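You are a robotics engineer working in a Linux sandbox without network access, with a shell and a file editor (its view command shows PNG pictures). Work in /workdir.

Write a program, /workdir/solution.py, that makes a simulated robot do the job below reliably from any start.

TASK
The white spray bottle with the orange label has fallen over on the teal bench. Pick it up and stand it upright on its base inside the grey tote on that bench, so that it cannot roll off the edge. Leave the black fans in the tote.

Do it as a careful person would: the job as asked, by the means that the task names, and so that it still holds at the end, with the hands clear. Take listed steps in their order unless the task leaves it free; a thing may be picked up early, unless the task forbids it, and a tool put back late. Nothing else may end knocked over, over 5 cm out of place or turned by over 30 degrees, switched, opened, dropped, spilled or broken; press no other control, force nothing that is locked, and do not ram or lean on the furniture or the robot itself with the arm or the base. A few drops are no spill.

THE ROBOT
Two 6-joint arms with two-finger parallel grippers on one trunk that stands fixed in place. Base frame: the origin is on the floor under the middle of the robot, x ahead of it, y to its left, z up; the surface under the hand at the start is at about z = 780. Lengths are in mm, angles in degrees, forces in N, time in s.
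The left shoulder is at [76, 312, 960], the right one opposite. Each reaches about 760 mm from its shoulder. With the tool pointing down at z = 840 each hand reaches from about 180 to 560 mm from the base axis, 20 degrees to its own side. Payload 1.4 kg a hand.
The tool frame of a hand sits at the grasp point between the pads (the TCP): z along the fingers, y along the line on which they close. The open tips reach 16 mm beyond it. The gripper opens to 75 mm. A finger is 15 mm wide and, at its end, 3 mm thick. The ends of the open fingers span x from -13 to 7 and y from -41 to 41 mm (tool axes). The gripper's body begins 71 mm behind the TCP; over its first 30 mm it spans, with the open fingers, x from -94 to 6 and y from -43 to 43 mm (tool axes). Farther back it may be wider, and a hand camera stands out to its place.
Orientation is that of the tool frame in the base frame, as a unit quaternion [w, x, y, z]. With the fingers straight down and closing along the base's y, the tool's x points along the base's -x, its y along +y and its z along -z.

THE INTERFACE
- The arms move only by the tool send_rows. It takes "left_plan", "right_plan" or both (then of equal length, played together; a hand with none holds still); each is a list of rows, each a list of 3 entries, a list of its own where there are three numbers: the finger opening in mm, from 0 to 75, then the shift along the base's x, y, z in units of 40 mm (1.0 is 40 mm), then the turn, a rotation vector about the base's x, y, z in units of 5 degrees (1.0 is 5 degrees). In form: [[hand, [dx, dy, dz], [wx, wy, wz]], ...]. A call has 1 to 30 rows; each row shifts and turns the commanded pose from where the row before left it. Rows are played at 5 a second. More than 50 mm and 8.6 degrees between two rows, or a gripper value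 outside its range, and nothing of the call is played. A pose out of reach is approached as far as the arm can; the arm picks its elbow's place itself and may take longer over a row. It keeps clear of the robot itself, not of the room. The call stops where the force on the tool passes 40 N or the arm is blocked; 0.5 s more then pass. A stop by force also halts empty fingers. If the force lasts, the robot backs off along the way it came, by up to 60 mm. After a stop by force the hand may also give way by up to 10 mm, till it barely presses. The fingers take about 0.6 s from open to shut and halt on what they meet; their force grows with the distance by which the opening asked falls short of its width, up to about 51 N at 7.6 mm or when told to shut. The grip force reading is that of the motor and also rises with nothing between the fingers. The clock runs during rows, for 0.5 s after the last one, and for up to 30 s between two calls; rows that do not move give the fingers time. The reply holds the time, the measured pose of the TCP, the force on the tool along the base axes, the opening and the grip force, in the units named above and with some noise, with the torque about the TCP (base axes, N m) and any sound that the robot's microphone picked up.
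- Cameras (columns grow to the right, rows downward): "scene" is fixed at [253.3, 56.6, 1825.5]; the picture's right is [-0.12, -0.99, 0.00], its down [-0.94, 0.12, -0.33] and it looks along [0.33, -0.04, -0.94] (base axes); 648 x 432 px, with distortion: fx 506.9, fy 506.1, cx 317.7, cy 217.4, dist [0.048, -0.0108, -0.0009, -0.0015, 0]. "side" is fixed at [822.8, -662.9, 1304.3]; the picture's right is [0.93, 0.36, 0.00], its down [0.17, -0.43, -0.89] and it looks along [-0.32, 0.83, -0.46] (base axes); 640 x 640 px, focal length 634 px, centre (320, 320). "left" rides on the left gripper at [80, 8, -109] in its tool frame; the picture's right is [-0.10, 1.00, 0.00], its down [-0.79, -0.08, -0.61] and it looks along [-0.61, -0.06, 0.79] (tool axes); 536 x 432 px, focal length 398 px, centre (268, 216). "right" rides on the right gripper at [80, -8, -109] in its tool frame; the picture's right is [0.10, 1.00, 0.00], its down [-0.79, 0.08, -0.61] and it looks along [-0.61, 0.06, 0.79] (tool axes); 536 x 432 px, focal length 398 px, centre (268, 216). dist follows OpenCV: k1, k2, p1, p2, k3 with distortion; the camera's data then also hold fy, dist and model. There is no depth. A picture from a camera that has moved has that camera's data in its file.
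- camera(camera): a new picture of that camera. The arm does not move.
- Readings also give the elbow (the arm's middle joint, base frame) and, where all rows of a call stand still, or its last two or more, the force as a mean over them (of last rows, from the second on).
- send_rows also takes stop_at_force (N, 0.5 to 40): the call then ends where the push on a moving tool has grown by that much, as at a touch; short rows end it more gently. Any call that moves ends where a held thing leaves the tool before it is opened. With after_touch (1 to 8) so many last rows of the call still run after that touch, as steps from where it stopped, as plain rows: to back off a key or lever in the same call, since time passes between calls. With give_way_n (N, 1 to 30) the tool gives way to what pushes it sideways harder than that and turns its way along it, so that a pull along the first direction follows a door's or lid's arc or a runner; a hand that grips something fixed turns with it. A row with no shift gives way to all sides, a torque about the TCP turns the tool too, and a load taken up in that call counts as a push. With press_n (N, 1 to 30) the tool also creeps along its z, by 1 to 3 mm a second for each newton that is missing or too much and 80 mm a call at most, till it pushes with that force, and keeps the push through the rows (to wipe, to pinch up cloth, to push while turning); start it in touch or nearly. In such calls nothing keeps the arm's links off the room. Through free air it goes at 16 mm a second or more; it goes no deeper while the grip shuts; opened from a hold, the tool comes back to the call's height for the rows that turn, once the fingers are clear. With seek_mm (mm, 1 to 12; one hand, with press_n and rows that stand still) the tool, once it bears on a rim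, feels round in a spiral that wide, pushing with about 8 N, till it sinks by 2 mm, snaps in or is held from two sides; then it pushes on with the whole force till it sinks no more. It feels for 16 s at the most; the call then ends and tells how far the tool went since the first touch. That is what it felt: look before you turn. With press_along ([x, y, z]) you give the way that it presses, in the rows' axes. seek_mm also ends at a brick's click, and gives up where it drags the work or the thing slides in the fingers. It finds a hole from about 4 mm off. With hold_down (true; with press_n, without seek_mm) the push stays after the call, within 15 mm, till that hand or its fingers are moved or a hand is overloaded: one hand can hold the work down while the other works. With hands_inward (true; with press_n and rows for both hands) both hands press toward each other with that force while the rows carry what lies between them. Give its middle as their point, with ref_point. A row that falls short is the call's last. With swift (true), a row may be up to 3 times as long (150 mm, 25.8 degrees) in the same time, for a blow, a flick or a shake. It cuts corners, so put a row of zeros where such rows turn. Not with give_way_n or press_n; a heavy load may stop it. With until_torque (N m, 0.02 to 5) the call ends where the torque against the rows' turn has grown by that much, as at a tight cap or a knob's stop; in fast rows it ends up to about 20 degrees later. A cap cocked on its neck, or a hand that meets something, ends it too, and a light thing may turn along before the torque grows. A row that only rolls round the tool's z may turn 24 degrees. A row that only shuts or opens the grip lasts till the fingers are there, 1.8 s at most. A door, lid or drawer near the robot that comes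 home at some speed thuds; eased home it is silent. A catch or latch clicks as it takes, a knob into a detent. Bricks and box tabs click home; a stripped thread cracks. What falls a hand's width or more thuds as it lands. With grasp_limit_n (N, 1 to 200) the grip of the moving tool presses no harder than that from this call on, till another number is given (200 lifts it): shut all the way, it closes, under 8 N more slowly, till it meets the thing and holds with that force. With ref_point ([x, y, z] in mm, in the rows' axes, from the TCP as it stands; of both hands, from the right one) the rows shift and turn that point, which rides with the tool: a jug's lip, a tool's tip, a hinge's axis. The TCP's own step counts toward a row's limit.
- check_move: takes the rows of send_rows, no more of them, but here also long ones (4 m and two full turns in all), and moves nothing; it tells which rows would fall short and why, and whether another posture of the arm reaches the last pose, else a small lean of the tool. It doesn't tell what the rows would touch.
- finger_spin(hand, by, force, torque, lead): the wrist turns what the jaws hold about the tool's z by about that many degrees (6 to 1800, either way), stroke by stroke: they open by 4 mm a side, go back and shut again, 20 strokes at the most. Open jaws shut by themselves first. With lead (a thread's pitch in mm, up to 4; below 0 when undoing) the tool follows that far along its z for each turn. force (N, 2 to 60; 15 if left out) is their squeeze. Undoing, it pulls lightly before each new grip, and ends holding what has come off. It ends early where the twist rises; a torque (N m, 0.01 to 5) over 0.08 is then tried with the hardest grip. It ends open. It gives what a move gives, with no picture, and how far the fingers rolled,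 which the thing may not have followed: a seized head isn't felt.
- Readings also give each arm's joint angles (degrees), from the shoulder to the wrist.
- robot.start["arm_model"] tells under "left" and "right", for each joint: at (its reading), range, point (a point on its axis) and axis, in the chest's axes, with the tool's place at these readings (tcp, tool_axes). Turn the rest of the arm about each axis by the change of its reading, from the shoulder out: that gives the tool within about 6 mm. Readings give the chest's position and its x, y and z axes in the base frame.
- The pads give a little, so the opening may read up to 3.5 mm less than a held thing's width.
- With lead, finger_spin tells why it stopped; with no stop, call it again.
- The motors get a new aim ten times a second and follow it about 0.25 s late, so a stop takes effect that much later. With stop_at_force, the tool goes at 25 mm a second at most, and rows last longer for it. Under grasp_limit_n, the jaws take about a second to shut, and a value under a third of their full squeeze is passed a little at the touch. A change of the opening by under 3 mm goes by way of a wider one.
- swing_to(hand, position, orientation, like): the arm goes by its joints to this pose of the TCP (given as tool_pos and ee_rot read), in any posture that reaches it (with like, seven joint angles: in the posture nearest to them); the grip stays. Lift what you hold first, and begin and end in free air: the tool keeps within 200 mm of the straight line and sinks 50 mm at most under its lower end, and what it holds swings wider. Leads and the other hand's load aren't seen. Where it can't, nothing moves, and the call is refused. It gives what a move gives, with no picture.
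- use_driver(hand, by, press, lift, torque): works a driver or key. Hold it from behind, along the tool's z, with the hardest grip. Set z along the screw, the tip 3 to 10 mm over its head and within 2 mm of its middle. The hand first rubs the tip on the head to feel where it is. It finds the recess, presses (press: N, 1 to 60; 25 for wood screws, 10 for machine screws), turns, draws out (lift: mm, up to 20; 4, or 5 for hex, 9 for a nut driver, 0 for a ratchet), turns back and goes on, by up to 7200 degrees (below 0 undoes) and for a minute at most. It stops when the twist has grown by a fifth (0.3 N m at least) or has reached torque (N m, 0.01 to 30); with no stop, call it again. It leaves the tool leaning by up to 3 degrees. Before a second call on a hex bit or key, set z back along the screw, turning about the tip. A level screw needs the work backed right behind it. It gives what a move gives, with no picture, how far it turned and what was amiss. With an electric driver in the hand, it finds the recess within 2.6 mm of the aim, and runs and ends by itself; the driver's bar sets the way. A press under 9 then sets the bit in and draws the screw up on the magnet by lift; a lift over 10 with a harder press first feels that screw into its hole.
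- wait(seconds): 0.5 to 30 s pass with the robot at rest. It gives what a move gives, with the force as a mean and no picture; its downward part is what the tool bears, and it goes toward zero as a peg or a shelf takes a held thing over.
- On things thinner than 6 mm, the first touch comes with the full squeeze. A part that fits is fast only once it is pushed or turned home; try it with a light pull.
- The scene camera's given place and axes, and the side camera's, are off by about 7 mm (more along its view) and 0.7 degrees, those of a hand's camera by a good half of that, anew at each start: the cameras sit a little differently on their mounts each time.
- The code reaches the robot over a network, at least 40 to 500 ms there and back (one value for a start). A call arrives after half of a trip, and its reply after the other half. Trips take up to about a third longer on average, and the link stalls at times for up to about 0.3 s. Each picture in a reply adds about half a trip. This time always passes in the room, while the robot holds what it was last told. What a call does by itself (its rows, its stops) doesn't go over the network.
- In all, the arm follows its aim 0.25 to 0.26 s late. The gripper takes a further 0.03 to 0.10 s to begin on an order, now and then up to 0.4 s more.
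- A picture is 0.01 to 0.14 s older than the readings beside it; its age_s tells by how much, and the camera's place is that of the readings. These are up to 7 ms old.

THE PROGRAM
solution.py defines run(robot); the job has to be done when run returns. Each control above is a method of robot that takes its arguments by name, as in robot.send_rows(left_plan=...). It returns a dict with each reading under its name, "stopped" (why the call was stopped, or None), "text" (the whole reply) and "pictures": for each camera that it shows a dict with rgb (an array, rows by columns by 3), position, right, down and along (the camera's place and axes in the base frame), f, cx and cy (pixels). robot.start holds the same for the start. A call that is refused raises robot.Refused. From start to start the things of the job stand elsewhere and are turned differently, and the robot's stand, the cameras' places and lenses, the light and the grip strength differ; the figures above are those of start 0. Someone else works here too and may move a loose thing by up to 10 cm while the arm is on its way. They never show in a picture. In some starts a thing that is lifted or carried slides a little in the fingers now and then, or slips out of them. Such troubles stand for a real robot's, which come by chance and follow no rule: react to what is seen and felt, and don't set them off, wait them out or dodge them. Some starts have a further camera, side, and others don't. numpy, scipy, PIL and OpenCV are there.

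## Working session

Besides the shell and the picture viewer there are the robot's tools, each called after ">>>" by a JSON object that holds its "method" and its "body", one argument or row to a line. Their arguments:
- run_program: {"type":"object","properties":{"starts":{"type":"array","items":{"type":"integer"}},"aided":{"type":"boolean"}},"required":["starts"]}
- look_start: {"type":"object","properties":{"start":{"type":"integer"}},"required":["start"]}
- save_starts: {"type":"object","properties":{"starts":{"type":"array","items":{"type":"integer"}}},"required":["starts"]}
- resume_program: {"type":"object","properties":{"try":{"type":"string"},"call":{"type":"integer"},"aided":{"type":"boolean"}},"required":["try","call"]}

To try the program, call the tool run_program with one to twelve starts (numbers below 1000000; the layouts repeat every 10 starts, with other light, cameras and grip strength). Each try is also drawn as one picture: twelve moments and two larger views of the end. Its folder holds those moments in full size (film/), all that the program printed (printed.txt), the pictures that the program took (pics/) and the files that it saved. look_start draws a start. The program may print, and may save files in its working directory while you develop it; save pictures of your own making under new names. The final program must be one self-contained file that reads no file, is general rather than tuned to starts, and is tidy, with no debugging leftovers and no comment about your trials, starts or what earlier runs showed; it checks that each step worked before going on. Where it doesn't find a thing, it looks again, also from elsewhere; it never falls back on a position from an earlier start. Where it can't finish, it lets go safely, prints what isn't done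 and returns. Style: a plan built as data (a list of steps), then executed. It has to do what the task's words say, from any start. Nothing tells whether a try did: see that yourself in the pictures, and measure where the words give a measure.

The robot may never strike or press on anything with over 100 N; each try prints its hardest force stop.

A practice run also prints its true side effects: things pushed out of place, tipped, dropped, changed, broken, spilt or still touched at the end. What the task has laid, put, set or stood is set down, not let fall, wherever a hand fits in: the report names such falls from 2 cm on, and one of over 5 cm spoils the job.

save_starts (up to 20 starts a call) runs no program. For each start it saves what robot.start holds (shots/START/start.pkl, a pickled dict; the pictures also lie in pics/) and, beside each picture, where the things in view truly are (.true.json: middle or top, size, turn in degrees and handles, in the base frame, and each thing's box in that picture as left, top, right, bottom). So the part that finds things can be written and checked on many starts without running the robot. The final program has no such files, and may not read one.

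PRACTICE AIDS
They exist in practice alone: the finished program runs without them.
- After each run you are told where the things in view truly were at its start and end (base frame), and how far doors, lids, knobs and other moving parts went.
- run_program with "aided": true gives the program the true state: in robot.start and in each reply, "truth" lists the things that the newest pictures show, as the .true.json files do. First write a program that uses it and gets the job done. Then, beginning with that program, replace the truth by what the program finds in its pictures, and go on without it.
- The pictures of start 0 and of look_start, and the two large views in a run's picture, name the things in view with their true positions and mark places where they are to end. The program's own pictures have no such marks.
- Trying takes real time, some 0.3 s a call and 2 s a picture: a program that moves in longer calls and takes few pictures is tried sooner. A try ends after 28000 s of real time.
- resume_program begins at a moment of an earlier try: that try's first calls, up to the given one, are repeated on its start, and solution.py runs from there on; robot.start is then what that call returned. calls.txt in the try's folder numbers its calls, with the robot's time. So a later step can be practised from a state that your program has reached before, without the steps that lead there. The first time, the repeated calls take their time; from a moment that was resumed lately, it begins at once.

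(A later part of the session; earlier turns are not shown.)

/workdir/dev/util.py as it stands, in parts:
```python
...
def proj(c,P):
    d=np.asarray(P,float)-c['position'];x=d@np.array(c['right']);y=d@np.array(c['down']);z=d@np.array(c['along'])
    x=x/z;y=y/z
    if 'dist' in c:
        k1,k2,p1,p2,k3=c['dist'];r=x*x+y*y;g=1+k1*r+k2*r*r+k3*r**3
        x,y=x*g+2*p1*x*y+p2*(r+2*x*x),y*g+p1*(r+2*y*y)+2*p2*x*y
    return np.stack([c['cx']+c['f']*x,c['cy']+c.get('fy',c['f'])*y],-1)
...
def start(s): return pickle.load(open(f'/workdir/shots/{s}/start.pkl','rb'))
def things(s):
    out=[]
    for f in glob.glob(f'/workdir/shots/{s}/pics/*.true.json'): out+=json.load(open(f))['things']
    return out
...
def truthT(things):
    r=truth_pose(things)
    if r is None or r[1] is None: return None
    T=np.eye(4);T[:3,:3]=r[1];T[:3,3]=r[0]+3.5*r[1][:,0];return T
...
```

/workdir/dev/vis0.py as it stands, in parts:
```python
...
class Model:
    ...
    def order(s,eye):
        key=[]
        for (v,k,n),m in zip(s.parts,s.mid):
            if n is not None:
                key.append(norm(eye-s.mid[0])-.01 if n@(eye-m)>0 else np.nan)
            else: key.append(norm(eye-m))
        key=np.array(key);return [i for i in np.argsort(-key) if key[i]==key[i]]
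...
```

View /workdir/dev/a.png

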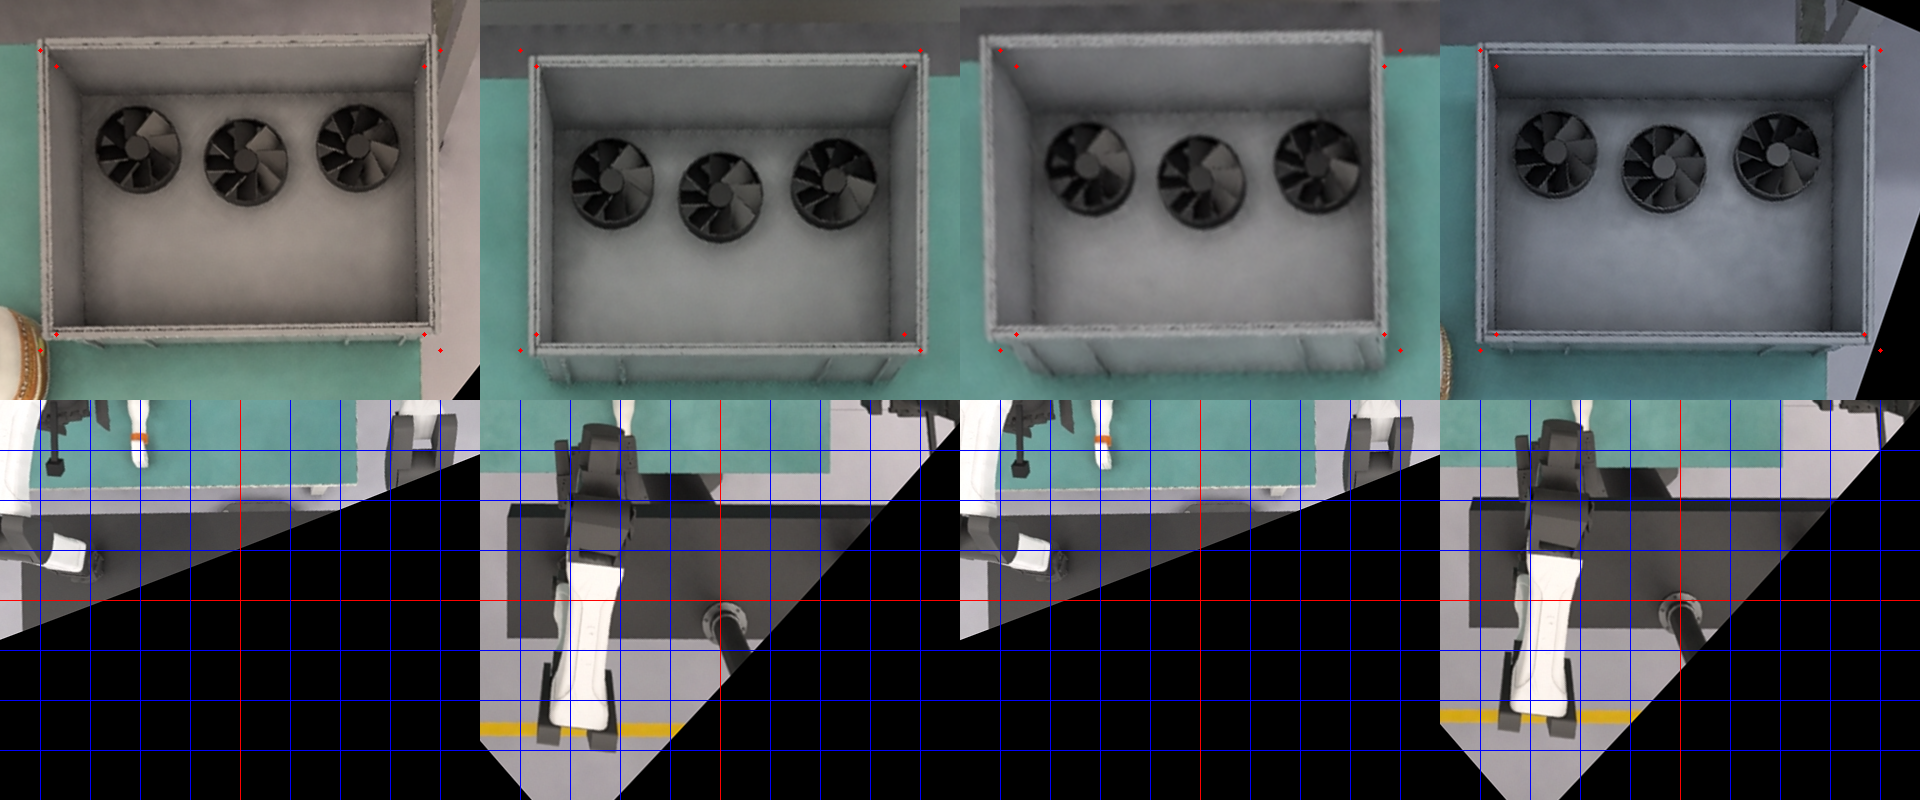

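```bash
cd /workdir; cat > src/10_geom.py <<'E'
import itertools
from dataclasses import dataclass

import cv2
import numpy as np
from scipy import ndimage
from scipy.spatial import ConvexHull
from scipy.spatial.transform import Rotation

# ------------------------------------------------------------------ geometry
# Lengths are in mm and angles in degrees. A pose is a 4 x 4 matrix; most
# helpers also take stacks of them.

X, Y, Z = 0, 1, 2
UP = np.array([0.0, 0.0, 1.0])
inv = np.linalg.inv


def norm(v):
    return np.linalg.norm(v, axis=-1)


def shift(x=0.0, y=0.0, z=0.0):
    at = np.stack(np.broadcast_arrays(x, y, z), -1)
    T = np.tile(np.eye(4), at.shape[:-1] + (1, 1))
    T[..., :3, 3] = at
    return T


def turn(axis, angle):
    angle = np.radians(angle)
    i, j = (axis + 1) % 3, (axis + 2) % 3
    T = np.tile(np.eye(4), np.shape(angle) + (1, 1))
    T[..., i, i] = T[..., j, j] = np.cos(angle)
    T[..., j, i], T[..., i, j] = np.sin(angle), -np.sin(angle)
    return T


def apply(T, points):
    """A point, or rows of points, of frame T in the axes of its parent."""
    points = np.asarray(points, float)
    if points.ndim == 1:
        return T[..., :3, :3] @ points + T[..., :3, 3]
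    return points @ np.swapaxes(T[..., :3, :3], -1, -2) + T[..., None, :3, 3]


def rotvec(T):
    return np.degrees(Rotation.from_matrix(T[..., :3, :3]).as_rotvec())


def turned(T, vector, point):
    """T after a rotation (a rotation vector) about a point."""
    R = np.eye(4)
    R[:3, :3] = cv2.Rodrigues(np.radians(np.asarray(vector, float)))[0]
    return shift(*point) @ R @ shift(*-np.asarray(point)) @ T


def between(A, B, count):
    """Poses along the straight way from A to B, without A itself."""
    spin, step = rotvec(B @ inv(A)), B[:3, 3] - A[:3, 3]
    return np.array([shift(*step * part) @ turned(A, spin * part, A[:3, 3])
                     for part in np.arange(1, count + 1) / count])


def tilt(T):
    """The angle between a frame's z and the vertical."""
    return np.degrees(np.arccos(np.clip(T[..., 2, 2], -1, 1)))


def righting(T):
    """The smallest rotation vector that makes a frame's z vertical."""
    axis = np.cross(T[:3, 2], UP)
    return axis / max(norm(axis), 1e-9) * tilt(T)


def bearing(v):
    return np.degrees(np.arctan2(v[..., 1], v[..., 0]))


def wrap(angle):
    return (angle + 180) % 360 - 180


def box(xs, ys, zs):
    return np.array(list(itertools.product(xs, ys, zs)), float)


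def ring(z, a, b, squareness=2.0, count=24):
    """Points on an oval of half-axes a and b round the z axis."""
    t = np.arange(count) * 2 * np.pi / count
    xy = np.column_stack([np.cos(t), np.sin(t)])
    xy = np.sign(xy) * np.abs(xy) ** (2 / squareness) * [a, b]
    return np.column_stack([xy, np.full(count, z)])


def drum(radius, z0, z1, count=24):
    return np.vstack([ring(z, radius, radius, count=count) for z in (z0, z1)])


def slab(outline, half, bevel):
    """A plate with this outline in the xz plane and bevelled edges."""
    outer = np.array(outline, float)
    away = outer - outer.mean(0)
    inner = outer - bevel * away / np.abs(away).max(0)
    return np.array([(x, side * y, z) for side in (-1, 1)
                     for rim, y in ((outer, half - bevel), (inner, half))
                     for x, z in rim])


def faces(solid):
    """The outward planes of the convex hull of some points."""
    return np.unique(ConvexHull(solid).equations.round(4), axis=0)


def cloud(solids, spacing):
    """Points spread through convex solids, their corners among them."""
    corners = np.vstack(solids)
    lines = [np.linspace(a, b, int(norm(a - b) / spacing) + 2)
             for solid in solids for a, b in itertools.combinations(solid, 2)]
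    points = np.vstack(lines)
    cells = np.round(points / spacing)
    return np.vstack([corners, points[np.unique(cells, axis=0, return_index=True)[1]]])


E
cat > src/20_things.py <<'E'
# ---------------------------------------------------------------- the bottle
# Its frame: origin in the middle of the base, z up through the neck, the
# nozzle toward -x, the front label toward -y.

WHITE, ORANGE = 1, 2
WEIGHT = 8.0
BALANCE = np.array([0.0, 0.0, 85.0])
MIDDLE = np.array([0.0, 0.0, 135.0])
SECTIONS = [  # z, half width along x, half width along y
    (0, 47, 25), (5, 52, 28.4), (12, 52.5, 29), (98, 52, 29), (110, 49.7, 27.5),
    (120, 45.3, 25.3), (135, 37.5, 21), (150, 29.5, 19.7), (165, 21.5, 20),
    (180, 14, 14.4), (186, 14, 14), (209, 13.6, 13.5)]
SQUARENESS = 2.7


def bottle_solids():
    """The bottle as convex pieces with their colours, the belly first."""
    rings = [ring(z, a, b, np.interp(z, [120, 180], [SQUARENESS, 2])) for z, a, b in SECTIONS]
    body = [np.vstack(rings[i:j + 1]) for i, j in ((0, 5), (5, 6), (6, 8), (8, 9), (9, 11))]
    head = [slab(outline, 11.8, 1.5) for outline in (
        [(-44.5, 249), (-43.5, 270), (22, 267), (31, 259.5), (14, 237), (-10.5, 238)],
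        [(10.5, 237.5), (21, 267), (31, 259.5), (39, 229.5), (33.5, 225.5)])]
    collar = [drum(16.1, 208.5, 226), drum(10.7, 226, 238)]
    nozzle = [slab([(-58.5, 252), (-58.5, 266.5), (-44.5, 266.5), (-44.5, 252)], 7.5, 1)]
    trigger = [slab(outline, 6.6, 1) for outline in (
        [(-40.5, 246.5), (-32, 244.5), (-40, 222), (-47, 221)],
        [(-39.5, 222), (-47, 222), (-43.5, 201.5), (-39, 201)])]
    return ([(piece, WHITE) for piece in body + head]
            + [(piece, ORANGE) for piece in collar + nozzle + trigger])


def label_strips():
    """The orange parts of both labels as flat strips, with their normals."""
    strips = []
    for side, x0, x1, z0, z1 in ((-1, -47.5, 47.5, 13, 98), (1, -44.5, 44.5, 79, 86),
                                 (1, -44.5, -41, 17, 79), (1, 41, 44.5, 17, 79)):
        xs = np.linspace(x0, x1, int((x1 - x0) / 15) + 2)
        ys = side * 29 * (1 - np.abs(xs / 52) ** SQUARENESS) ** (1 / SQUARENESS)
        for a, b in itertools.pairwise(zip(xs, ys)):
            normal = side * np.array([a[1] - b[1], b[0] - a[0], 0])
            strips.append((np.array([(*end, z) for end in (a, b) for z in (z0, z1)]), normal))
    return strips


class BottleModel:
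    """The bottle's shape, for drawing it and for keeping clear of it."""

    CELL, CORNER = 2.0, np.array([-110.0, -80.0, -50.0])

    def __init__(self):
        solids, strips = bottle_solids(), label_strips()
        self.solids = [piece for piece, _ in solids]
        pieces = self.solids + [piece for piece, _ in strips]
        self.corners = np.vstack(pieces)
        self.starts = np.cumsum([0] + [len(piece) for piece in pieces])
        self.colour = np.array([0] + [c for _, c in solids] + [ORANGE] * len(strips), np.uint8)
        self.centres = np.array([piece.mean(0) for piece in pieces])
        self.normals = np.array([normal for _, normal in strips])
        self.points = np.vstack([ring(*section, SQUARENESS, 12) for section in
                                 SECTIONS[::2] + [(40, 52, 29), (70, 52, 29), (98, 52, 29)]]
                                + [cloud(self.solids[5:], 25)[::4]])
        self.field = self._distance_field()

    def _distance_field(self):
        grid = np.indices((110, 80, 185)).transpose(1, 2, 3, 0) * self.CELL + self.CORNER
        free = np.ones(grid.shape[:3], bool)
        for solid in self.solids:
            low, high = ((f(solid, 0) - self.CORNER) // self.CELL for f in (np.min, np.max))
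            part = tuple(slice(int(a), int(b) + 2) for a, b in zip(low, high))
            planes = faces(solid)
            free[part] &= (grid[part] @ planes[:, :3].T + planes[:, 3]).max(-1) > 0.5
        outside, inside = (ndimage.distance_transform_edt(m, self.CELL) for m in (free, ~free))
        return (outside - inside).astype(np.float32)

    def distance(self, bottle, points):
        """How far points are from the bottle at this pose; below 0 inside it."""
        cells = (apply(inv(bottle), points) - self.CORNER) / self.CELL
        nearest = np.clip(np.round(cells), 0, np.array(self.field.shape) - 1).astype(int)
        return self.field[tuple(np.moveaxis(nearest, -1, 0))] + self.CELL * np.maximum(
            norm(cells - nearest) - 1, 0) * 0.5

    def lowest(self, bottle):
        return apply(bottle, self.corners)[..., 2].min(-1)

    def back_to_front(self, eye):
        """The pieces that an eye (in the bottle's frame) may see, in painting order."""
        count = len(self.solids)
        depth = norm(self.centres - eye)
        depth[count:] = depth[0] - 0.01
        facing = ((eye - self.centres[count:]) * self.normals).sum(1) > 0
        shown = np.concatenate([np.ones(count, bool), facing])
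        return [i for i in np.argsort(-depth) if shown[i]]


BOTTLE = BottleModel()

# ------------------------------------------------------------ bench and tote
# The tote's frame: origin under its middle at z = 0, y along its length.

BENCH, TOTE_FLOOR, RIM = 780.0, 784.0, 900.0
TOTE_OUTER, TOTE_INNER = np.array([150.0, 200.0]), np.array([134.0, 184.0])
RIM_WIDTH = 12.0
FAN_RADIUS, FAN_TOP = 47.0, 802.0
STAND = box((-60, 178), (-425, 425), (830, 895))


def outside_box(points, half):
    """Signed distance from a box or rectangle round the origin."""
    over = np.abs(points) - half
    return norm(np.maximum(over, 0)) + np.minimum(over.max(-1), 0)


def over_top(across, above):
    """Distance from an upright prism, given those from its outline and its top."""
    return (np.hypot(np.maximum(across, 0), np.maximum(above, 0))
            + np.minimum(np.maximum(across, above), 0))


@dataclass
class Room:
    """What stands on the bench besides the bottle."""
    tote: np.ndarray
    fans: np.ndarray

    def in_tote(self, points):
        """How far inside the tote's walls points are, seen from above."""
        return -outside_box(apply(inv(self.tote), points)[..., :2], TOTE_INNER)

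    def floor_under(self, point):
        return TOTE_FLOOR if self.in_tote(point) > 0 else BENCH

    def distance(self, points):
        """How far points are from the tote's walls, the fans and the robot's stand."""
        flat = apply(inv(self.tote), points)[..., :2]
        wall = np.maximum(outside_box(flat, TOTE_OUTER), -outside_box(flat, TOTE_INNER))
        gap = over_top(wall, points[..., 2] - RIM)
        for fan in self.fans:
            across = norm(points[..., :2] - fan) - FAN_RADIUS
            gap = np.minimum(gap, over_top(across, points[..., 2] - FAN_TOP))
        return np.minimum(gap, outside_box(points - STAND.mean(0), np.ptp(STAND, axis=0) / 2))

    def walls(self):
        (x0, y0), (x1, y1) = TOTE_OUTER - RIM_WIDTH, TOTE_OUTER
        spans = [((s * x0, s * x1), (-y1, y1)) for s in (-1, 1)]
        spans += [((-x1, x1), (s * y0, s * y1)) for s in (-1, 1)]
        return [apply(self.tote, box(xs, ys, (BENCH, RIM))) for xs, ys in spans]


E
cat > src/30_chain.py <<'E'
# ------------------------------------------------------------ the arm's model

SIDES = {"left": 1, "right": -1}
SHOULDER_OFFSET, UPPER_ARM, FOREARM, FOREARM_BEND, WRIST = 20.0, 264.0, 252.3, 13.76, 74.0
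TOOL_OFFSET = np.array([44.0, 0.0, 166.4])
GIVE = np.array([0.72, 0.72, 0.72, 5.7, 5.7, 5.7])  # how each joint yields, degrees per N m
OPEN = 75.0


def finger_solids(gap):
    blade = [(5, 16, 3), (-9, 16, 3), (5, -20, 11), (-58, -38, 8), (5, -71, 30), (-58, -71, 28)]
    heel = [(-58, -38, 8), (-100, -54, 20), (-100, -71, 20), (-58, -71, 28)]
    return [np.array([(x, side * (gap / 2 + y), z) for x, z, thick in part for y in (0, thick)])
            for side in (-1, 1) for part in (blade, heel)]


class Chain:
    """Kinematics and shape of one arm; q holds its six joint angles."""

    def __init__(self, hand, start):
        model = start["arm_model"][hand]
        self.side = SIDES[hand]
        self.low, self.high = np.delete(model["range"], 2, axis=0).T
        self.low[2] = FOREARM_BEND
        self.foot = np.add(start["chest position"], [*model["point"][0][:2], model["point"][1][2]])
        lens = 8 * self.side
        self.camera = [box((-14, 80), (lens - 5, lens + 5), (-123, -113)),
                       apply(shift(87, lens, -118) @ turn(Y, -38), box(*[(-11, 11)] * 3))]
        self.palm = [box((-94, 6), (-50, 50), (-101, -71)),
                     apply(shift(-TOOL_OFFSET[0]), drum(32, -200, -101, 8))]
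        self.links = [[box((-38, 38), (-38, 38), (40, UPPER_ARM + 35))],
                      [box((-70, 30), (-38, 38), (-20, FOREARM + 10))],
                      [box((-87, -32), (-33, 33), (-50, 33)),
                       box((-38, 38), (-52, 52), (-110, -42))]]
        self.link_points = [cloud(solids, 45) for solids in self.links]
        self.clouds = {}

    def frames(self, q):
        """The frames of upper arm, forearm, wrist and tool."""
        q = np.moveaxis(np.asarray(q, float), -1, 0)
        upper = shift(*self.foot) @ turn(Z, -self.side * q[0]) @ shift(SHOULDER_OFFSET) @ turn(Y, q[1])
        fore = upper @ shift(z=UPPER_ARM) @ turn(Y, q[2] - FOREARM_BEND)
        wrist = fore @ shift(z=FOREARM) @ turn(Y, q[3] + FOREARM_BEND) @ shift(z=WRIST)
        hand = wrist @ turn(X, self.side * (90 - q[4])) @ turn(Z, -self.side * q[5])
        return upper, fore, wrist, hand @ shift(*TOOL_OFFSET)

    def tool(self, q):
        return self.frames(q)[3]

    def solve(self, T):
        """Joint angles for tool poses, and the slack left to the nearest joint
        limit (degrees) or to the arm's full stretch (mm): below 0 is out of reach."""
        centre = apply(T, -TOOL_OFFSET) - self.foot
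        swing = bearing(centre)
        R = (turn(Z, -swing) @ T)[..., :3, :3]
        pitch = np.arctan2(R[..., 0, 2], R[..., 2, 2])
        lean = np.degrees(np.arcsin(np.clip(R[..., 1, 2], -1, 1)))
        out = norm(centre[..., :2]) - SHOULDER_OFFSET - WRIST * np.sin(pitch)
        up = centre[..., 2] - WRIST * np.cos(pitch)
        span = np.hypot(out, up)
        bend = np.arccos(np.clip(
            (span ** 2 - UPPER_ARM ** 2 - FOREARM ** 2) / (2 * UPPER_ARM * FOREARM), -1, 1))
        shoulder = np.degrees(np.arctan2(out, up) - np.arctan2(
            FOREARM * np.sin(bend), UPPER_ARM + FOREARM * np.cos(bend)))
        elbow = np.degrees(bend) + FOREARM_BEND
        across = R[..., 0, :] * np.cos(pitch)[..., None] - R[..., 2, :] * np.sin(pitch)[..., None]
        q = np.stack([-self.side * swing, shoulder, elbow,
                      wrap(np.degrees(pitch) - shoulder - elbow),
                      90 + self.side * lean, self.side * bearing(across)], -1)
        slack = np.minimum(q - self.low, self.high - q).min(-1)
        return q, np.minimum(slack, UPPER_ARM + FOREARM - span)

    def sag(self, q, load):
        """How far the joints yield to a load: (weight, its place in the tool frame)."""
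        weight, place = load
        nudged = np.asarray(q)[..., None, :] + 0.01 * np.vstack([np.zeros(6), np.eye(6)])
        height = apply(self.tool(nudged), place)[..., 2] / 1000
        return -GIVE * weight * (height[..., 1:] - height[..., :1]) / np.radians(0.01)

    def solids(self, q, gap):
        """The whole arm as convex solids in the base frame."""
        groups = self.links + [self.palm + finger_solids(gap) + self.camera]
        return [apply(frame, solid) for frame, group in zip(self.frames(q), groups) for solid in group]

    def hand_points(self, gap, fingers=True):
        """Points all over the hand, in the tool frame."""
        if (gap, fingers) not in self.clouds:
            parts = [cloud(self.palm, 22), cloud(self.camera, 12)]
            parts += [cloud(finger_solids(gap), 14)] if fingers else []
            self.clouds[gap, fingers] = np.vstack(parts)
        return self.clouds[gap, fingers]

    def points(self, q, gap):
        """Points all over forearm, wrist and hand, in the base frame."""
        groups = self.link_points[1:] + [self.hand_points(gap)]
        return np.concatenate([apply(*pair) for pair in zip(self.frames(q)[1:], groups)], -2)


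E
cat > src/40_vision.py <<'E'
# -------------------------------------------------------------------- vision

WORK_AREA = ((120, 1000), (-750, 750))  # x and y between which things are looked for


def sample(image, pixels):
    method = cv2.INTER_NEAREST if image.dtype == np.uint8 else cv2.INTER_LINEAR
    grid = pixels.astype(np.float32).reshape(len(pixels), -1, 2)
    return cv2.remap(image, grid, None, method).reshape(pixels.shape[:-1] + image.shape[2:])


class View:
    """A picture, where its camera stood, and the solids that may hide things in it."""

    def __init__(self, picture, offset=(0, 0, 0), blockers=()):
        self.lens = picture
        left, _, right = np.linalg.svd(np.column_stack([picture[k] for k in ("right", "down", "along")]))
        self.axes = left @ right
        self.eye = np.add(picture["position"], offset)
        self.rgb = np.asarray(picture["rgb"], np.float32)[..., :3]
        red, green, blue = np.moveaxis(self.rgb, -1, 0)
        self.white = np.sqrt(self.rgb.min(2) / 255)
        self.orange = (np.clip(2 * (red - blue) / (red + 25) - 0.3, 0, 1)
                       * np.clip(6 * (red - green) / (red + 25) + 0.6, 0, 1))
        self.teal = np.clip(8 * (np.minimum(green, blue + 20) - red) / (green + 25) - 0.8, 0, 1)
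        self.blockers = list(blockers)
        self.planes = [faces(solid) for solid in self.blockers]

    def block(self, solids):
        self.planes += [faces(solid) for solid in solids]

    def project(self, points):
        local = (points - self.eye) @ self.axes
        x, y = np.moveaxis(local[..., :2] / np.maximum(local[..., 2:], 8), -1, 0)
        k1, k2, p1, p2, k3 = self.lens.get("dist", np.zeros(5))
        r = np.minimum(x * x + y * y, 1.5)
        grow = 1 + r * (k1 + r * (k2 + r * k3))
        x, y = (x * grow + 2 * p1 * x * y + p2 * (r + 2 * x * x),
                y * grow + 2 * p2 * x * y + p1 * (r + 2 * y * y))
        f = self.lens["f"]
        return np.stack([self.lens["cx"] + f * x, self.lens["cy"] + self.lens.get("fy", f) * y], -1) - 0.5

    def shows(self, pixels):
        return ((pixels > 2) & (pixels < np.array(self.white.shape[::-1]) - 3)).all(-1)

    def at_height(self, point, z):
        """Where the line of sight through a point meets a level plane."""
        return self.eye + (point - self.eye) * (z - self.eye[2]) / (point[2] - self.eye[2])

    def hidden(self, points, margin):
        """Which points lie behind a blocker, each taken as grown by a margin."""
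        hidden = np.zeros(len(points), bool)
        for planes in self.planes:
            near = planes[:, :3] @ self.eye + planes[:, 3] - margin
            far = points @ planes[:, :3].T + planes[:, 3] - margin
            crossing = near / np.where(near == far, 1e-9, near - far)
            enter = np.where(near > 0, np.where(far > 0, 2, crossing), 0).max(1)
            hidden |= enter < np.where((near <= 0) & (far > 0), crossing, 1).min(1)
        return hidden

    def unblocked(self):
        """A picture that is 0 wherever the robot may be in the way, else 1."""
        mask = np.ones(self.white.shape, np.uint8)
        for solid in self.blockers:
            cv2.fillConvexPoly(mask, cv2.convexHull(self.project(solid).astype(np.int32)), 0)
        return cv2.erode(mask, np.ones((11, 11)), borderValue=1).astype(np.float32)

    def likeness(self):
        """For and against each pixel being the bottle's white, and its orange."""
        bench = self.rgb[..., 1][self.teal > 0.9]
        level = np.median(bench) if bench.size else 130.0
        white = np.clip((self.rgb.min(2) / level - 1.05) / 0.2, -1, 1)
        seen = self.unblocked()
        return seen * white, seen * np.maximum(3 * self.orange - 1, 0.3 * white - 0.5)


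def plan_grid(z, cell, area=WORK_AREA):
    """Points of a level plane, x along the rows and y along the columns."""
    xs, ys = (np.arange(*span, cell) for span in area)
    return np.stack(np.broadcast_arrays(xs[:, None], ys, float(z)), -1)


def paint(view, bottle, shape=None, corner=0.0, scale=1.0):
    """Draws the bottle's pieces by number; also gives the edges of their outlines."""
    pixels = ((view.project(apply(bottle, BOTTLE.corners)) - corner) * scale).astype(np.float32)
    fine = np.round(pixels * 16).astype(np.int32)
    pieces, edges = np.zeros(shape or view.white.shape, np.uint8), []
    for i in BOTTLE.back_to_front(apply(inv(bottle), view.eye)):
        first, last = BOTTLE.starts[i:i + 2]
        hull = first + cv2.convexHull(pixels[first:last], returnPoints=False)[:, 0]
        cv2.fillConvexPoly(pieces, fine[hull], int(i) + 1, shift=4)
        edges += [(a, b, i + 1) for a, b in zip(hull, (*hull[1:], hull[0]))]
    return pieces, pixels, np.array(edges)


def outline(view, bottle):
    """Points on the bottle's visible outlines and colour borders: their places,
    their outward normals in the picture, and the colours inside and outside."""
    pieces, pixels, edges = paint(view, bottle)
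    run = pixels[edges[:, 1]] - pixels[edges[:, 0]]
    lengths = np.minimum(norm(run), 600) + 1e-6
    ends = np.cumsum(lengths)
    marks = np.arange(0, ends[-1], max(2.5, ends[-1] / 1500))
    k = np.searchsorted(ends, marks)
    left = ((ends[k] - marks) / lengths[k])[:, None]
    points = apply(bottle, BOTTLE.corners[edges[k, 0]] * left + BOTTLE.corners[edges[k, 1]] * (1 - left))
    normals = run[k, ::-1] * [1, -1] / (norm(run[k])[:, None] + 1e-6)
    at = view.project(points)
    inside, outside = BOTTLE.colour[edges[k, 2]], BOTTLE.colour[sample(pieces, at + 1.8 * normals)]
    keep = (sample(pieces, at - 0.8 * normals) == edges[k, 2]) & (inside != outside) & view.shows(at)
    keep &= (points - view.eye) @ view.axes[:, 2] > 25
    keep[keep] = ~view.hidden(points[keep], 3)
    return points[keep], normals[keep], inside[keep], outside[keep]


def edge_offsets(view, points, normals, inside, outside, reach):
    """How many pixels along each normal the expected edge is seen, and how surely."""
    steps = np.arange(-8, 9) * reach / 6
    lines = view.project(points)[:, None] + normals[:, None] * steps[:, None]
    orange = 0.3 * sample(view.orange, lines)
    signal = np.where((inside == ORANGE)[:, None], orange,
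                      np.where((outside == ORANGE)[:, None], -orange, sample(view.white, lines)))
    drop = np.maximum(signal[:, :-4] + signal[:, 1:-3] - signal[:, 3:-1] - signal[:, 4:], 0) / 2
    steps = steps[2:-2]
    best = np.clip((drop * np.exp(-0.7 * (steps / reach) ** 2)).argmax(1), 1, len(steps) - 2)
    before, peak, after = (drop[np.arange(len(best)), best + i] for i in (-1, 0, 1))
    part = np.clip((after - before) / (2 * np.maximum(2 * peak - before - after, 1e-3)), -1, 1)
    return steps[best] + part * reach / 6, np.clip(peak / 0.08, 0, 1) ** 2


def agreement(view, bottle):
    """The share of the bottle's visible outline that the picture confirms."""
    seen = outline(view, bottle)
    if len(seen[0]) < 25:
        return 0.0
    near = max(1.5, 0.8 * view.lens["f"] / norm(seen[0] - view.eye).min())
    offsets, sure = edge_offsets(view, *seen, 2 * near)
    return float(np.mean(sure * (np.abs(offsets) < near)))


def fit_bottle(views, guess, anchor=MIDDLE, loose=(30, 10), drift=0.01, floor=None, first=20):
    """Fits the bottle's pose to its edges in some pictures.

    loose: how far the guess may be off (mm at the anchor point, degrees);
    drift: how far each camera may be from its given place; floor: the height
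    at which the bottle rests; first: how far (mm) edges are looked for at first.
    Gives the pose and each camera's offset."""
    count = 6 + 3 * len(views)
    stiffness = np.concatenate([np.repeat(loose, 3), np.full(count - 6, drift)]) ** -2.0
    bottle, offsets = guess, np.zeros((len(views), 3))
    for search in np.geomspace(first, 2, 11):
        centre, rows = apply(bottle, anchor), []
        for i, view in enumerate(views):
            points, normals, *colours = outline(view, shift(*-offsets[i]) @ bottle)
            if len(points) < 10:
                continue
            reach = max(3, search * view.lens["f"] / np.median(norm(points - view.eye)))
            found, sure = edge_offsets(view, points, normals, *colours, reach)
            moved = view.project(points[:, None] + 0.1 * np.eye(3)) - view.project(points)[:, None]
            slope = 10 * (moved * normals[:, None]).sum(-1)
            rates = np.zeros((len(points), count))
            rates[:, :6] = np.hstack([slope, np.radians(np.cross(points + offsets[i] - centre, slope))])
            rates[:, 6 + 3 * i:9 + 3 * i] = -slope
            rows.append(np.column_stack([rates / reach, found / reach, sure]))
        if not rows:
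            break
        rates, found, sure = np.split(np.vstack(rows), [count, count + 1], axis=1)
        pull = np.concatenate([apply(guess, anchor) - centre, rotvec(guess @ inv(bottle)), -offsets.ravel()])
        known, wanted = np.diag(stiffness), stiffness * pull
        if floor is not None:
            corners = apply(bottle, BOTTLE.corners)
            low = corners[corners[:, 2].argmin()]
            rate = np.concatenate([UP, np.radians(np.cross(low - centre, UP)), np.zeros(count - 6)])
            known, wanted = known + np.outer(rate, rate) / 4, wanted + rate * (floor - low[2]) / 4
        step = np.zeros(count)
        for _ in range(3):
            weighted = rates * sure * 2 / (1 + ((found - rates @ step[:, None]) / 0.3) ** 2)
            step = np.linalg.solve(weighted.T @ rates + known, weighted.T @ found[:, 0] + wanted)
        bottle = shift(*step[:3]) @ turned(bottle, step[3:6], centre)
        offsets = offsets + step[6:].reshape(-1, 3)
    return bottle, offsets


def resting_poses():
    """Ways for the bottle to stand, lean or lie, with its middle over the origin."""
    for lean, roll in [(0, 0), *itertools.product((35, 65, 90), (0, 90, 180, 270))]:
        for heading in range(0, 360, 15):
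            bottle = turn(Z, heading) @ turn(Y, lean) @ turn(Z, roll) @ shift(*-MIDDLE)
            yield shift(z=BENCH - BOTTLE.lowest(bottle)) @ bottle


def bottle_guesses(view, white, orange):
    """Poses whose drawing matches the colours round the likeliest spots, best first."""
    grid = plan_grid(BENCH + 80, 6)
    near_white, near_orange = (ndimage.gaussian_filter(sample(np.maximum(m, 0), view.project(grid)), 7)
                               for m in (white, orange))
    promise, guesses = near_white * np.sqrt(near_orange), []
    for _ in range(3):
        spot = grid.reshape(-1, 3)[promise.argmax()]
        if promise.max() < 0.002:
            break
        promise[norm(grid - spot) < 220] = 0
        scale = norm(spot - view.eye) / view.lens["f"] / 4
        corner = view.project(spot) - 90 / scale
        window = corner + plan_grid(0, 1, ((0, 180), (0, 180)))[..., 1::-1] / scale
        maps = [sample(cv2.GaussianBlur(m, (0, 0), 1), window) for m in (white, orange)]
        for bottle in resting_poses():
            middle = view.at_height(spot, apply(bottle, MIDDLE)[2])
            bottle = shift(*middle[:2]) @ bottle
            drawn = BOTTLE.colour[paint(view, bottle, (100, 100), corner + 40 / scale, scale)[0]]
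            match = sum(cv2.matchTemplate(m, (drawn == colour).astype(np.float32), cv2.TM_CCORR)
                        for m, colour in zip(maps, (WHITE, ORANGE)))
            _, score, _, best = cv2.minMaxLoc(match)
            across = (view.project(middle + np.eye(3)[:2]) - view.project(middle)).T
            guesses.append((score, shift(*np.linalg.solve(across, (np.array(best) - 40) / scale)) @ bottle))
    return [bottle for _, bottle in sorted(guesses, key=lambda guess: -guess[0])]


def find_bottle(view):
    """The bottle's pose from one picture, or None."""
    white, orange = view.likeness()
    best, best_score = None, 0.0
    for guess in bottle_guesses(view, white, orange)[:14]:
        bottle, _ = fit_bottle([view], guess, loose=(25, 15))
        drawn = BOTTLE.colour[paint(view, bottle)[0]]
        pixel = norm(apply(bottle, MIDDLE) - view.eye) / view.lens["f"]
        area = white[drawn == WHITE].sum() + orange[drawn == ORANGE].sum()
        edges = agreement(view, bottle)
        if edges > 0.45 and area * pixel ** 2 > 1200 and area * edges > best_score:
            best, best_score = bottle, area * edges
    return best


def rim_lines(inset):
    """Points along the tote's four sides, this far inside its outline."""
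    x, y = TOTE_OUTER - inset
    along = np.linspace(-0.93, 0.93, 24)
    sides = [(s * x, along * y) for s in (-1, 1)] + [(along * x, s * y) for s in (-1, 1)]
    return np.array([np.column_stack(np.broadcast_arrays(a, b, RIM)) for a, b in sides])


def rim_match(view, totes, blur):
    """How well each of some poses lays the tote's rim on a light band round a grey inside."""
    soft = cv2.GaussianBlur(view.rgb, (0, 0), blur)
    seen = view.unblocked()
    insets = (-4.5, 2.5, RIM_WIDTH - 2.5, RIM_WIDTH + 4.5)
    lines = [view.project(apply(totes, rim_lines(inset).reshape(-1, 3))) for inset in insets]
    beyond, outer, inner, within = (np.log(sample(soft, line) + 10) for line in lines)
    contrast = np.minimum(norm(outer - beyond), 0.35) + np.clip((inner - within).sum(-1) / 1.7, -0.1, 0.35)
    known = sample(seen, lines[0]) * view.shows(lines[0])
    sides = (contrast * known + 0.1 * (1 - known)).reshape(len(totes), 4, -1).mean(-1)
    green = sample(view.teal, np.concatenate(lines[2:], 1)).mean(-1)
    return np.sqrt(np.maximum(sides, 0)).mean(-1) - green


def find_tote(view):
    """The tote's pose from one picture, or None."""
    cell = 10
    grid = plan_grid(RIM, cell, ((0, 1300), (-1000, 1000)))
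    pixels = view.project(grid)
    teal = sample(view.teal, pixels)
    places = np.zeros((0, 4))
    for yaw in range(-90, 90, 6):
        cells = apply(turn(Z, -yaw), plan_grid(0, cell, ((-300, 301), (-300, 301))))
        out = outside_box(cells[..., :2], TOTE_OUTER)
        inside, round_it = out < -5, (out > 5) & (out < 45)
        fit = cv2.filter2D(teal, -1, round_it / round_it.sum() - 4 * inside / inside.sum())
        peaks = (fit == ndimage.maximum_filter(fit, 9)) & (fit > 0.03)
        places = np.vstack([places, np.column_stack([grid[peaks][:, :2], np.full(peaks.sum(), yaw), fit[peaks]])])
    best = None, 0.38
    for x, y, yaw, _ in places[np.argsort(-places[:, 3])[:12]]:
        tote = shift(x, y) @ turn(Z, yaw)
        for span, step, blur in ((70, 7, 1.8), (9, 3, 1.0), (3, 1, 0.7)):
            moves = np.arange(-span, span + 1, step)
            dx, dy, spin = box(moves, moves, np.arange(-2, 3) * step * 0.28).T
            totes = tote @ shift(dx, dy) @ turn(Z, spin)
            match = rim_match(view, totes, blur)
            tote = totes[match.argmax()]
        if match.max() > best[1]:
            best = tote, match.max()
    return best[0]


def find_fans(view, tote):
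    """The middles of the dark discs on the tote's floor."""
    cell, reach = 3, FAN_RADIUS + 15
    grid = apply(tote, plan_grid(FAN_TOP - 5, cell, [(-half, half) for half in TOTE_OUTER]))
    pixels = view.project(grid)
    seen = ~view.hidden(grid.reshape(-1, 3), 0).reshape(grid.shape[:2]) & view.shows(pixels)
    if seen.mean() < 0.1:
        return np.zeros((0, 2))
    light = sample(view.rgb.max(2), pixels)
    dark = seen * np.clip((0.62 - light / np.percentile(light[seen], 70)) / 0.12, -1, 1)
    radius = norm(plan_grid(0, cell, [(-reach, reach + 1)] * 2))
    disc = radius < FAN_RADIUS
    fit = cv2.filter2D(dark.astype(np.float32), -1, disc / disc.sum(), borderType=cv2.BORDER_CONSTANT)
    fans = []
    while fit.max() > 0.15:
        fans.append(grid.reshape(-1, 3)[fit.argmax(), :2])
        fit[norm(grid[..., :2] - fans[-1]) < 1.7 * FAN_RADIUS] = 0
    return np.array(fans).reshape(-1, 2)


E
cat > dev/lib.py <<'E'
import sys,glob,time,os
sys.path.insert(0,'/workdir/dev')
from util import *
for f in sorted(glob.glob('/workdir/src/[1-8]*.py')): exec(compile(open(f).read(),f,'exec'))
def qof(st,h): return np.delete(st['arm_model'][h]['at'],2)
def blockers(st): return [s for h in SIDES for s in Chain(h,st).solids(qof(st,h),75)]
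def TRUE(s):
    if s%10==7: return np.load('/workdir/dev/T7.npy')
    return truthT(things(s%10)+things(10+s%10))
def TOTE(s): return np.array([t for t in things(s%10) if 'top' in t][0]['top'])
def overlay(V,T,size=380):
    im=V.rgb.astype('u1');P,n,kind,_=outline(V,T);p=V.project(P);al=V.project(apply(T,BOTTLE.corners))
    lo=np.maximum(al.min(0)-8,0);hi=np.minimum(al.max(0)+8,im.shape[1::-1]);k=size/max(hi-lo);c=(lo+hi)/2
    A=np.array([[k,0,size/2-k*c[0]],[0,k,size/2-k*c[1]]]);im=cv2.warpAffine(im,A,(size,size),flags=cv2.INTER_CUBIC)
    for q,kk in zip(p@A[:,:2].T+A[:,2],kind): cv2.circle(im,(int(round(q[0])),int(round(q[1]))),1,(255,0,0) if kk==WHITE else (0,0,255),-1)
    return im
ALL=sorted([int(os.path.basename(d)) for d in glob.glob('/workdir/shots/*')],key=lambda s:(s%10,s))
E
cat > dev/t5.py <<'E'
exec(open('/workdir/dev/lib.py').read())
st=start(1)
for h in SIDES:
    c=Chain(h,st);q=np.array([20,30,80,20,50,70.]);T=c.tool(q);print(c.solve(T),c.tool(qof(st,h))[:3,3],st[h+'_tool_pos'],len(c.points(q,75)),len(BOTTLE.points))
for s in (ALL if len(sys.argv)<2 else map(int,sys.argv[1:])):
    st=start(s);t0=time.time();V=View(st['pictures']['scene'],blockers=blockers(st))
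    tote=find_tote(V);t1=time.time()
    if tote is not None:
        V.block(Room(tote,[]).walls());fans=find_fans(V,tote)
        ts=f"{np.round(tote[:2,3]-TOTE(s)[:2])} {bearing(tote[:3,0]):.1f} m={rim_match(V,tote[None],.7)[0]:.2f} {np.round(fans-tote[:2,3])[np.argsort(fans[:,1])].astype(int).tolist()}"
    else: ts='NO TOTE'
    B=find_bottle(V);T=TRUE(s)
    if B is not None:
        B,_=fit_bottle([V],B,drift=10,floor=780 if s%10!=7 else 784,first=6)
    print(s,ts,'NONE' if B is None else f"{np.round(apply(B,MIDDLE)-apply(T,MIDDLE))} {np.round(rotvec(B@inv(T)))} a={agreement(V,shift(*-_[0])@B):.2f}",f'{t1-t0:.1f} {time.time()-t1:.1f}',flush=True)
E
python3 dev/t5.py
```

```text
< truncated: earlier output is in /tmp/bash_jobs.1000/2f29087835a5/stdout >
3 [14.  1.] 0.8 m=0.80 [[149, -162], [77, -127], [60, 5], [82, 146]] [ 9. -3.  1.] [ 1. -0.  1.] a=0.94 2.8 7.4
13 [ -4. -10.] 0.6 m=0.81 [[146, -163], [73, -127], [57, 2], [77, 143], [145, 185]] [ -9. -14.   1.] [-0.  1.  1.] a=0.80 3.0 6.8
23 [  6. -12.] -0.8 m=0.78 [[33, -201], [132, -190], [76, -132], [57, 0], [74, 123], [146, 158]] [ 9. -6.  1.] [ 1. -0. -1.] a=0.74 3.2 6.4
33 [ 4. 11.] -0.1 m=0.78 [[-117, -200], [147, -161], [75, -125], [57, 4], [75, 127], [147, 163]] [ 6. 13.  1.] [ 2. -0. -1.] a=0.74 2.6 7.1
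43 [ 7. -3.] -0.2 m=0.80 [[125, -200], [-135, -179], [84, -131], [60, 1], [75, 124], [144, 166], [-147, 166]] [ 5. -5.  1.] [ 0. -0.  0.] a=0.95 3.5 6.9
500003 [1. 3.] -0.1 m=0.79 [[147, -161], [75, -125], [57, 1], [75, 124], [147, 160]] [1. 3. 0.] [ 1. -0. -1.] a=0.76 2.6 6.7
4 [-4. -8.] 0.0 m=0.82 [[39, -200], [141, -161], [69, -125], [57, 1], [93, 139]] [-5. -7.  0.] [-0. -0. -0.] a=0.99 3.1 13.4
14 [  2. -11.] -0.4 m=0.81 [[-133, -190], [89, -141], [57, 4], [79, 126], [136, 183]] [-1. -7.  0.] [ 0. -0. -0.] a=0.77 2.8 7.6
24 [-3. -5.] -0.4 m=0.80 [[146, -156], [74, -120], [57, 1], [148, 93], [85, 144]] [-3. -2.  1.] [ 0. -1. -1.] a=0.79 2.3 12.6
34 [-3. 15.] 0.0 m=0.76 [[-141, -173], [87, -131], [57, 4], [84, 133], [138, 193]] [-3. 17. -6.] [ 1. -2. -0.] a=0.88 2.5 8.0
44 [18. 21.] -0.2 m=0.80 [[90, -137], [60, 4], [81, 133], [139, 190]] [17. 22.  1.] [ 1. -1. -0.] a=0.72 3.8 6.5
104 [-5. -1.] 0.2 m=0.81 [[31, -200], [144, -146], [66, -128], [51, 1], [147, 112], [72, 142], [134, 193]] [-7. -0. -1.] [0. 0. 0.] a=0.93 2.4 11.5
5 [8. 4.] -0.1 m=0.80 [[39, -200], [144, -197], [90, -137], [57, 4], [72, 124], [147, 154]] [8. 6. 1.] [ 1. -0. -1.] a=0.69 2.8 7.1
15 [-6.  3.] 0.4 m=0.69 [[-125, -189], [73, -121], [60, 4], [74, 125], [146, 161]] [-6.  1.  0.] [ 1.  0. -0.] a=0.76 2.4 7.0
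25 [-6. -1.] 0.1 m=0.73 [[-138, -188], [72, -125], [57, 1], [78, 127], [147, 169], [-147, 184]] [-8. -3.  0.] [0. 0. 0.] a=0.90 2.6 6.9
35 [8. 3.] -0.2 m=0.78 [[104, -197], [-127, -185], [75, -122], [60, 4], [78, 127], [-147, 166], [147, 169]] [9. 5. 1.] [ 2. -0. -1.] a=0.65 2.6 6.4
45 [-7.  3.] -0.2 m=0.77 [[38, -200], [143, -197], [90, -137], [147, -80], [135, 4], [54, 4], [72, 127], [144, 163]] [-6.  2.  1.] [ 1.  1. -0.] a=0.78 2.3 6.8
500005 [-0. -1.] 0.2 m=0.80 [[-125, -191], [147, -167], [75, -131], [57, 1], [78, 127], [147, 169]] [ 0. -1.  0.] [ 0. -0. -0.] a=0.84 2.6 6.5
6 [ 6. -9.] 0.0 m=0.81 [[-120, -185], [93, -143], [57, 4], [81, 133], [144, 184]] [ 3. -6.  2.] [ 0. -1.  1.] a=0.96 2.4 6.5
16 [15. 18.] 0.8 m=0.78 [[149, -144], [71, -127], [57, 2], [82, 146]] [12. 11.  1.] [ 0. -1.  1.] a=0.83 2.6 12.8
26 [10. -4.] 0.6 m=0.82 [[91, -139], [57, 2], [83, 146]] [10. -5. -0.] [-0. -0.  1.] a=0.96 3.0 12.1
36 [-7.  4.] 0.3 m=0.80 [[31, -200], [145, -145], [67, -128], [51, 1], [89, 139]] [-6.  5. -2.] [1. 1. 1.] a=0.87 2.6 12.5
46 [5. 8.] 0.0 m=0.83 [[147, -194], [90, -137], [57, 4], [81, 130], [138, 187]] [2. 9. 2.] [ 2. -1.  0.] a=0.84 2.5 6.7
106 [ 9. -1.] 0.7 m=0.73 [[-139, -160], [73, -121], [60, 5], [74, 125], [-143, 164], [109, 197]] [10. -4.  4.] [ 0. -2.  1.] a=0.81 2.3 13.1
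7 [16. 26.] -0.7 m=0.79 [[145, -184], [76, -141], [146, -100], [60, 3], [148, 95], [-115, 149]] [16. 25.  1.] [ 1. -1. -0.] a=0.96 2.3 11.9
17 [ 22. -19.] 0.1 m=0.81 [[144, -194], [87, -137], [60, 1], [141, 4], [126, 103], [-123, 160]] [ 21. -19.   1.] [ 0. -1.  0.] a=0.94 2.7 13.2
27 [ 11. -14.] 0.7 m=0.77 [[44, -199], [95, -136], [135, -12], [54, -1], [104, 62], [-116, 132]] [  8. -14.  -1.] [-2. -0. -0.] a=0.96 3.1 13.6
37 [3. 3.] -0.4 m=0.80 [[32, -200], [-133, -178], [89, -144], [60, 4], [97, 75], [-134, 149], [91, 198]] [4. 2. 2.] [-0. -2. -1.] a=0.94 2.5 12.3
47 [7. 3.] 0.8 m=0.73 [[135, -186], [-136, -166], [80, -127], [60, 5], [-151, 65], [119, 96], [-134, 143]] [5. 4. 0.] [ 1. -1.  1.] a=0.96 2.5 11.7
107 [13. -2.] -0.4 m=0.81 [[-145, -154], [89, -144], [60, 1], [-150, 71], [115, 108], [-131, 149]] [14. -2. -1.] [ 1. -0. -0.] a=0.92 2.4 11.8
Still running in the background as job /tmp/bash_jobs.1000/2f29087835a5 (pid 1891).
```

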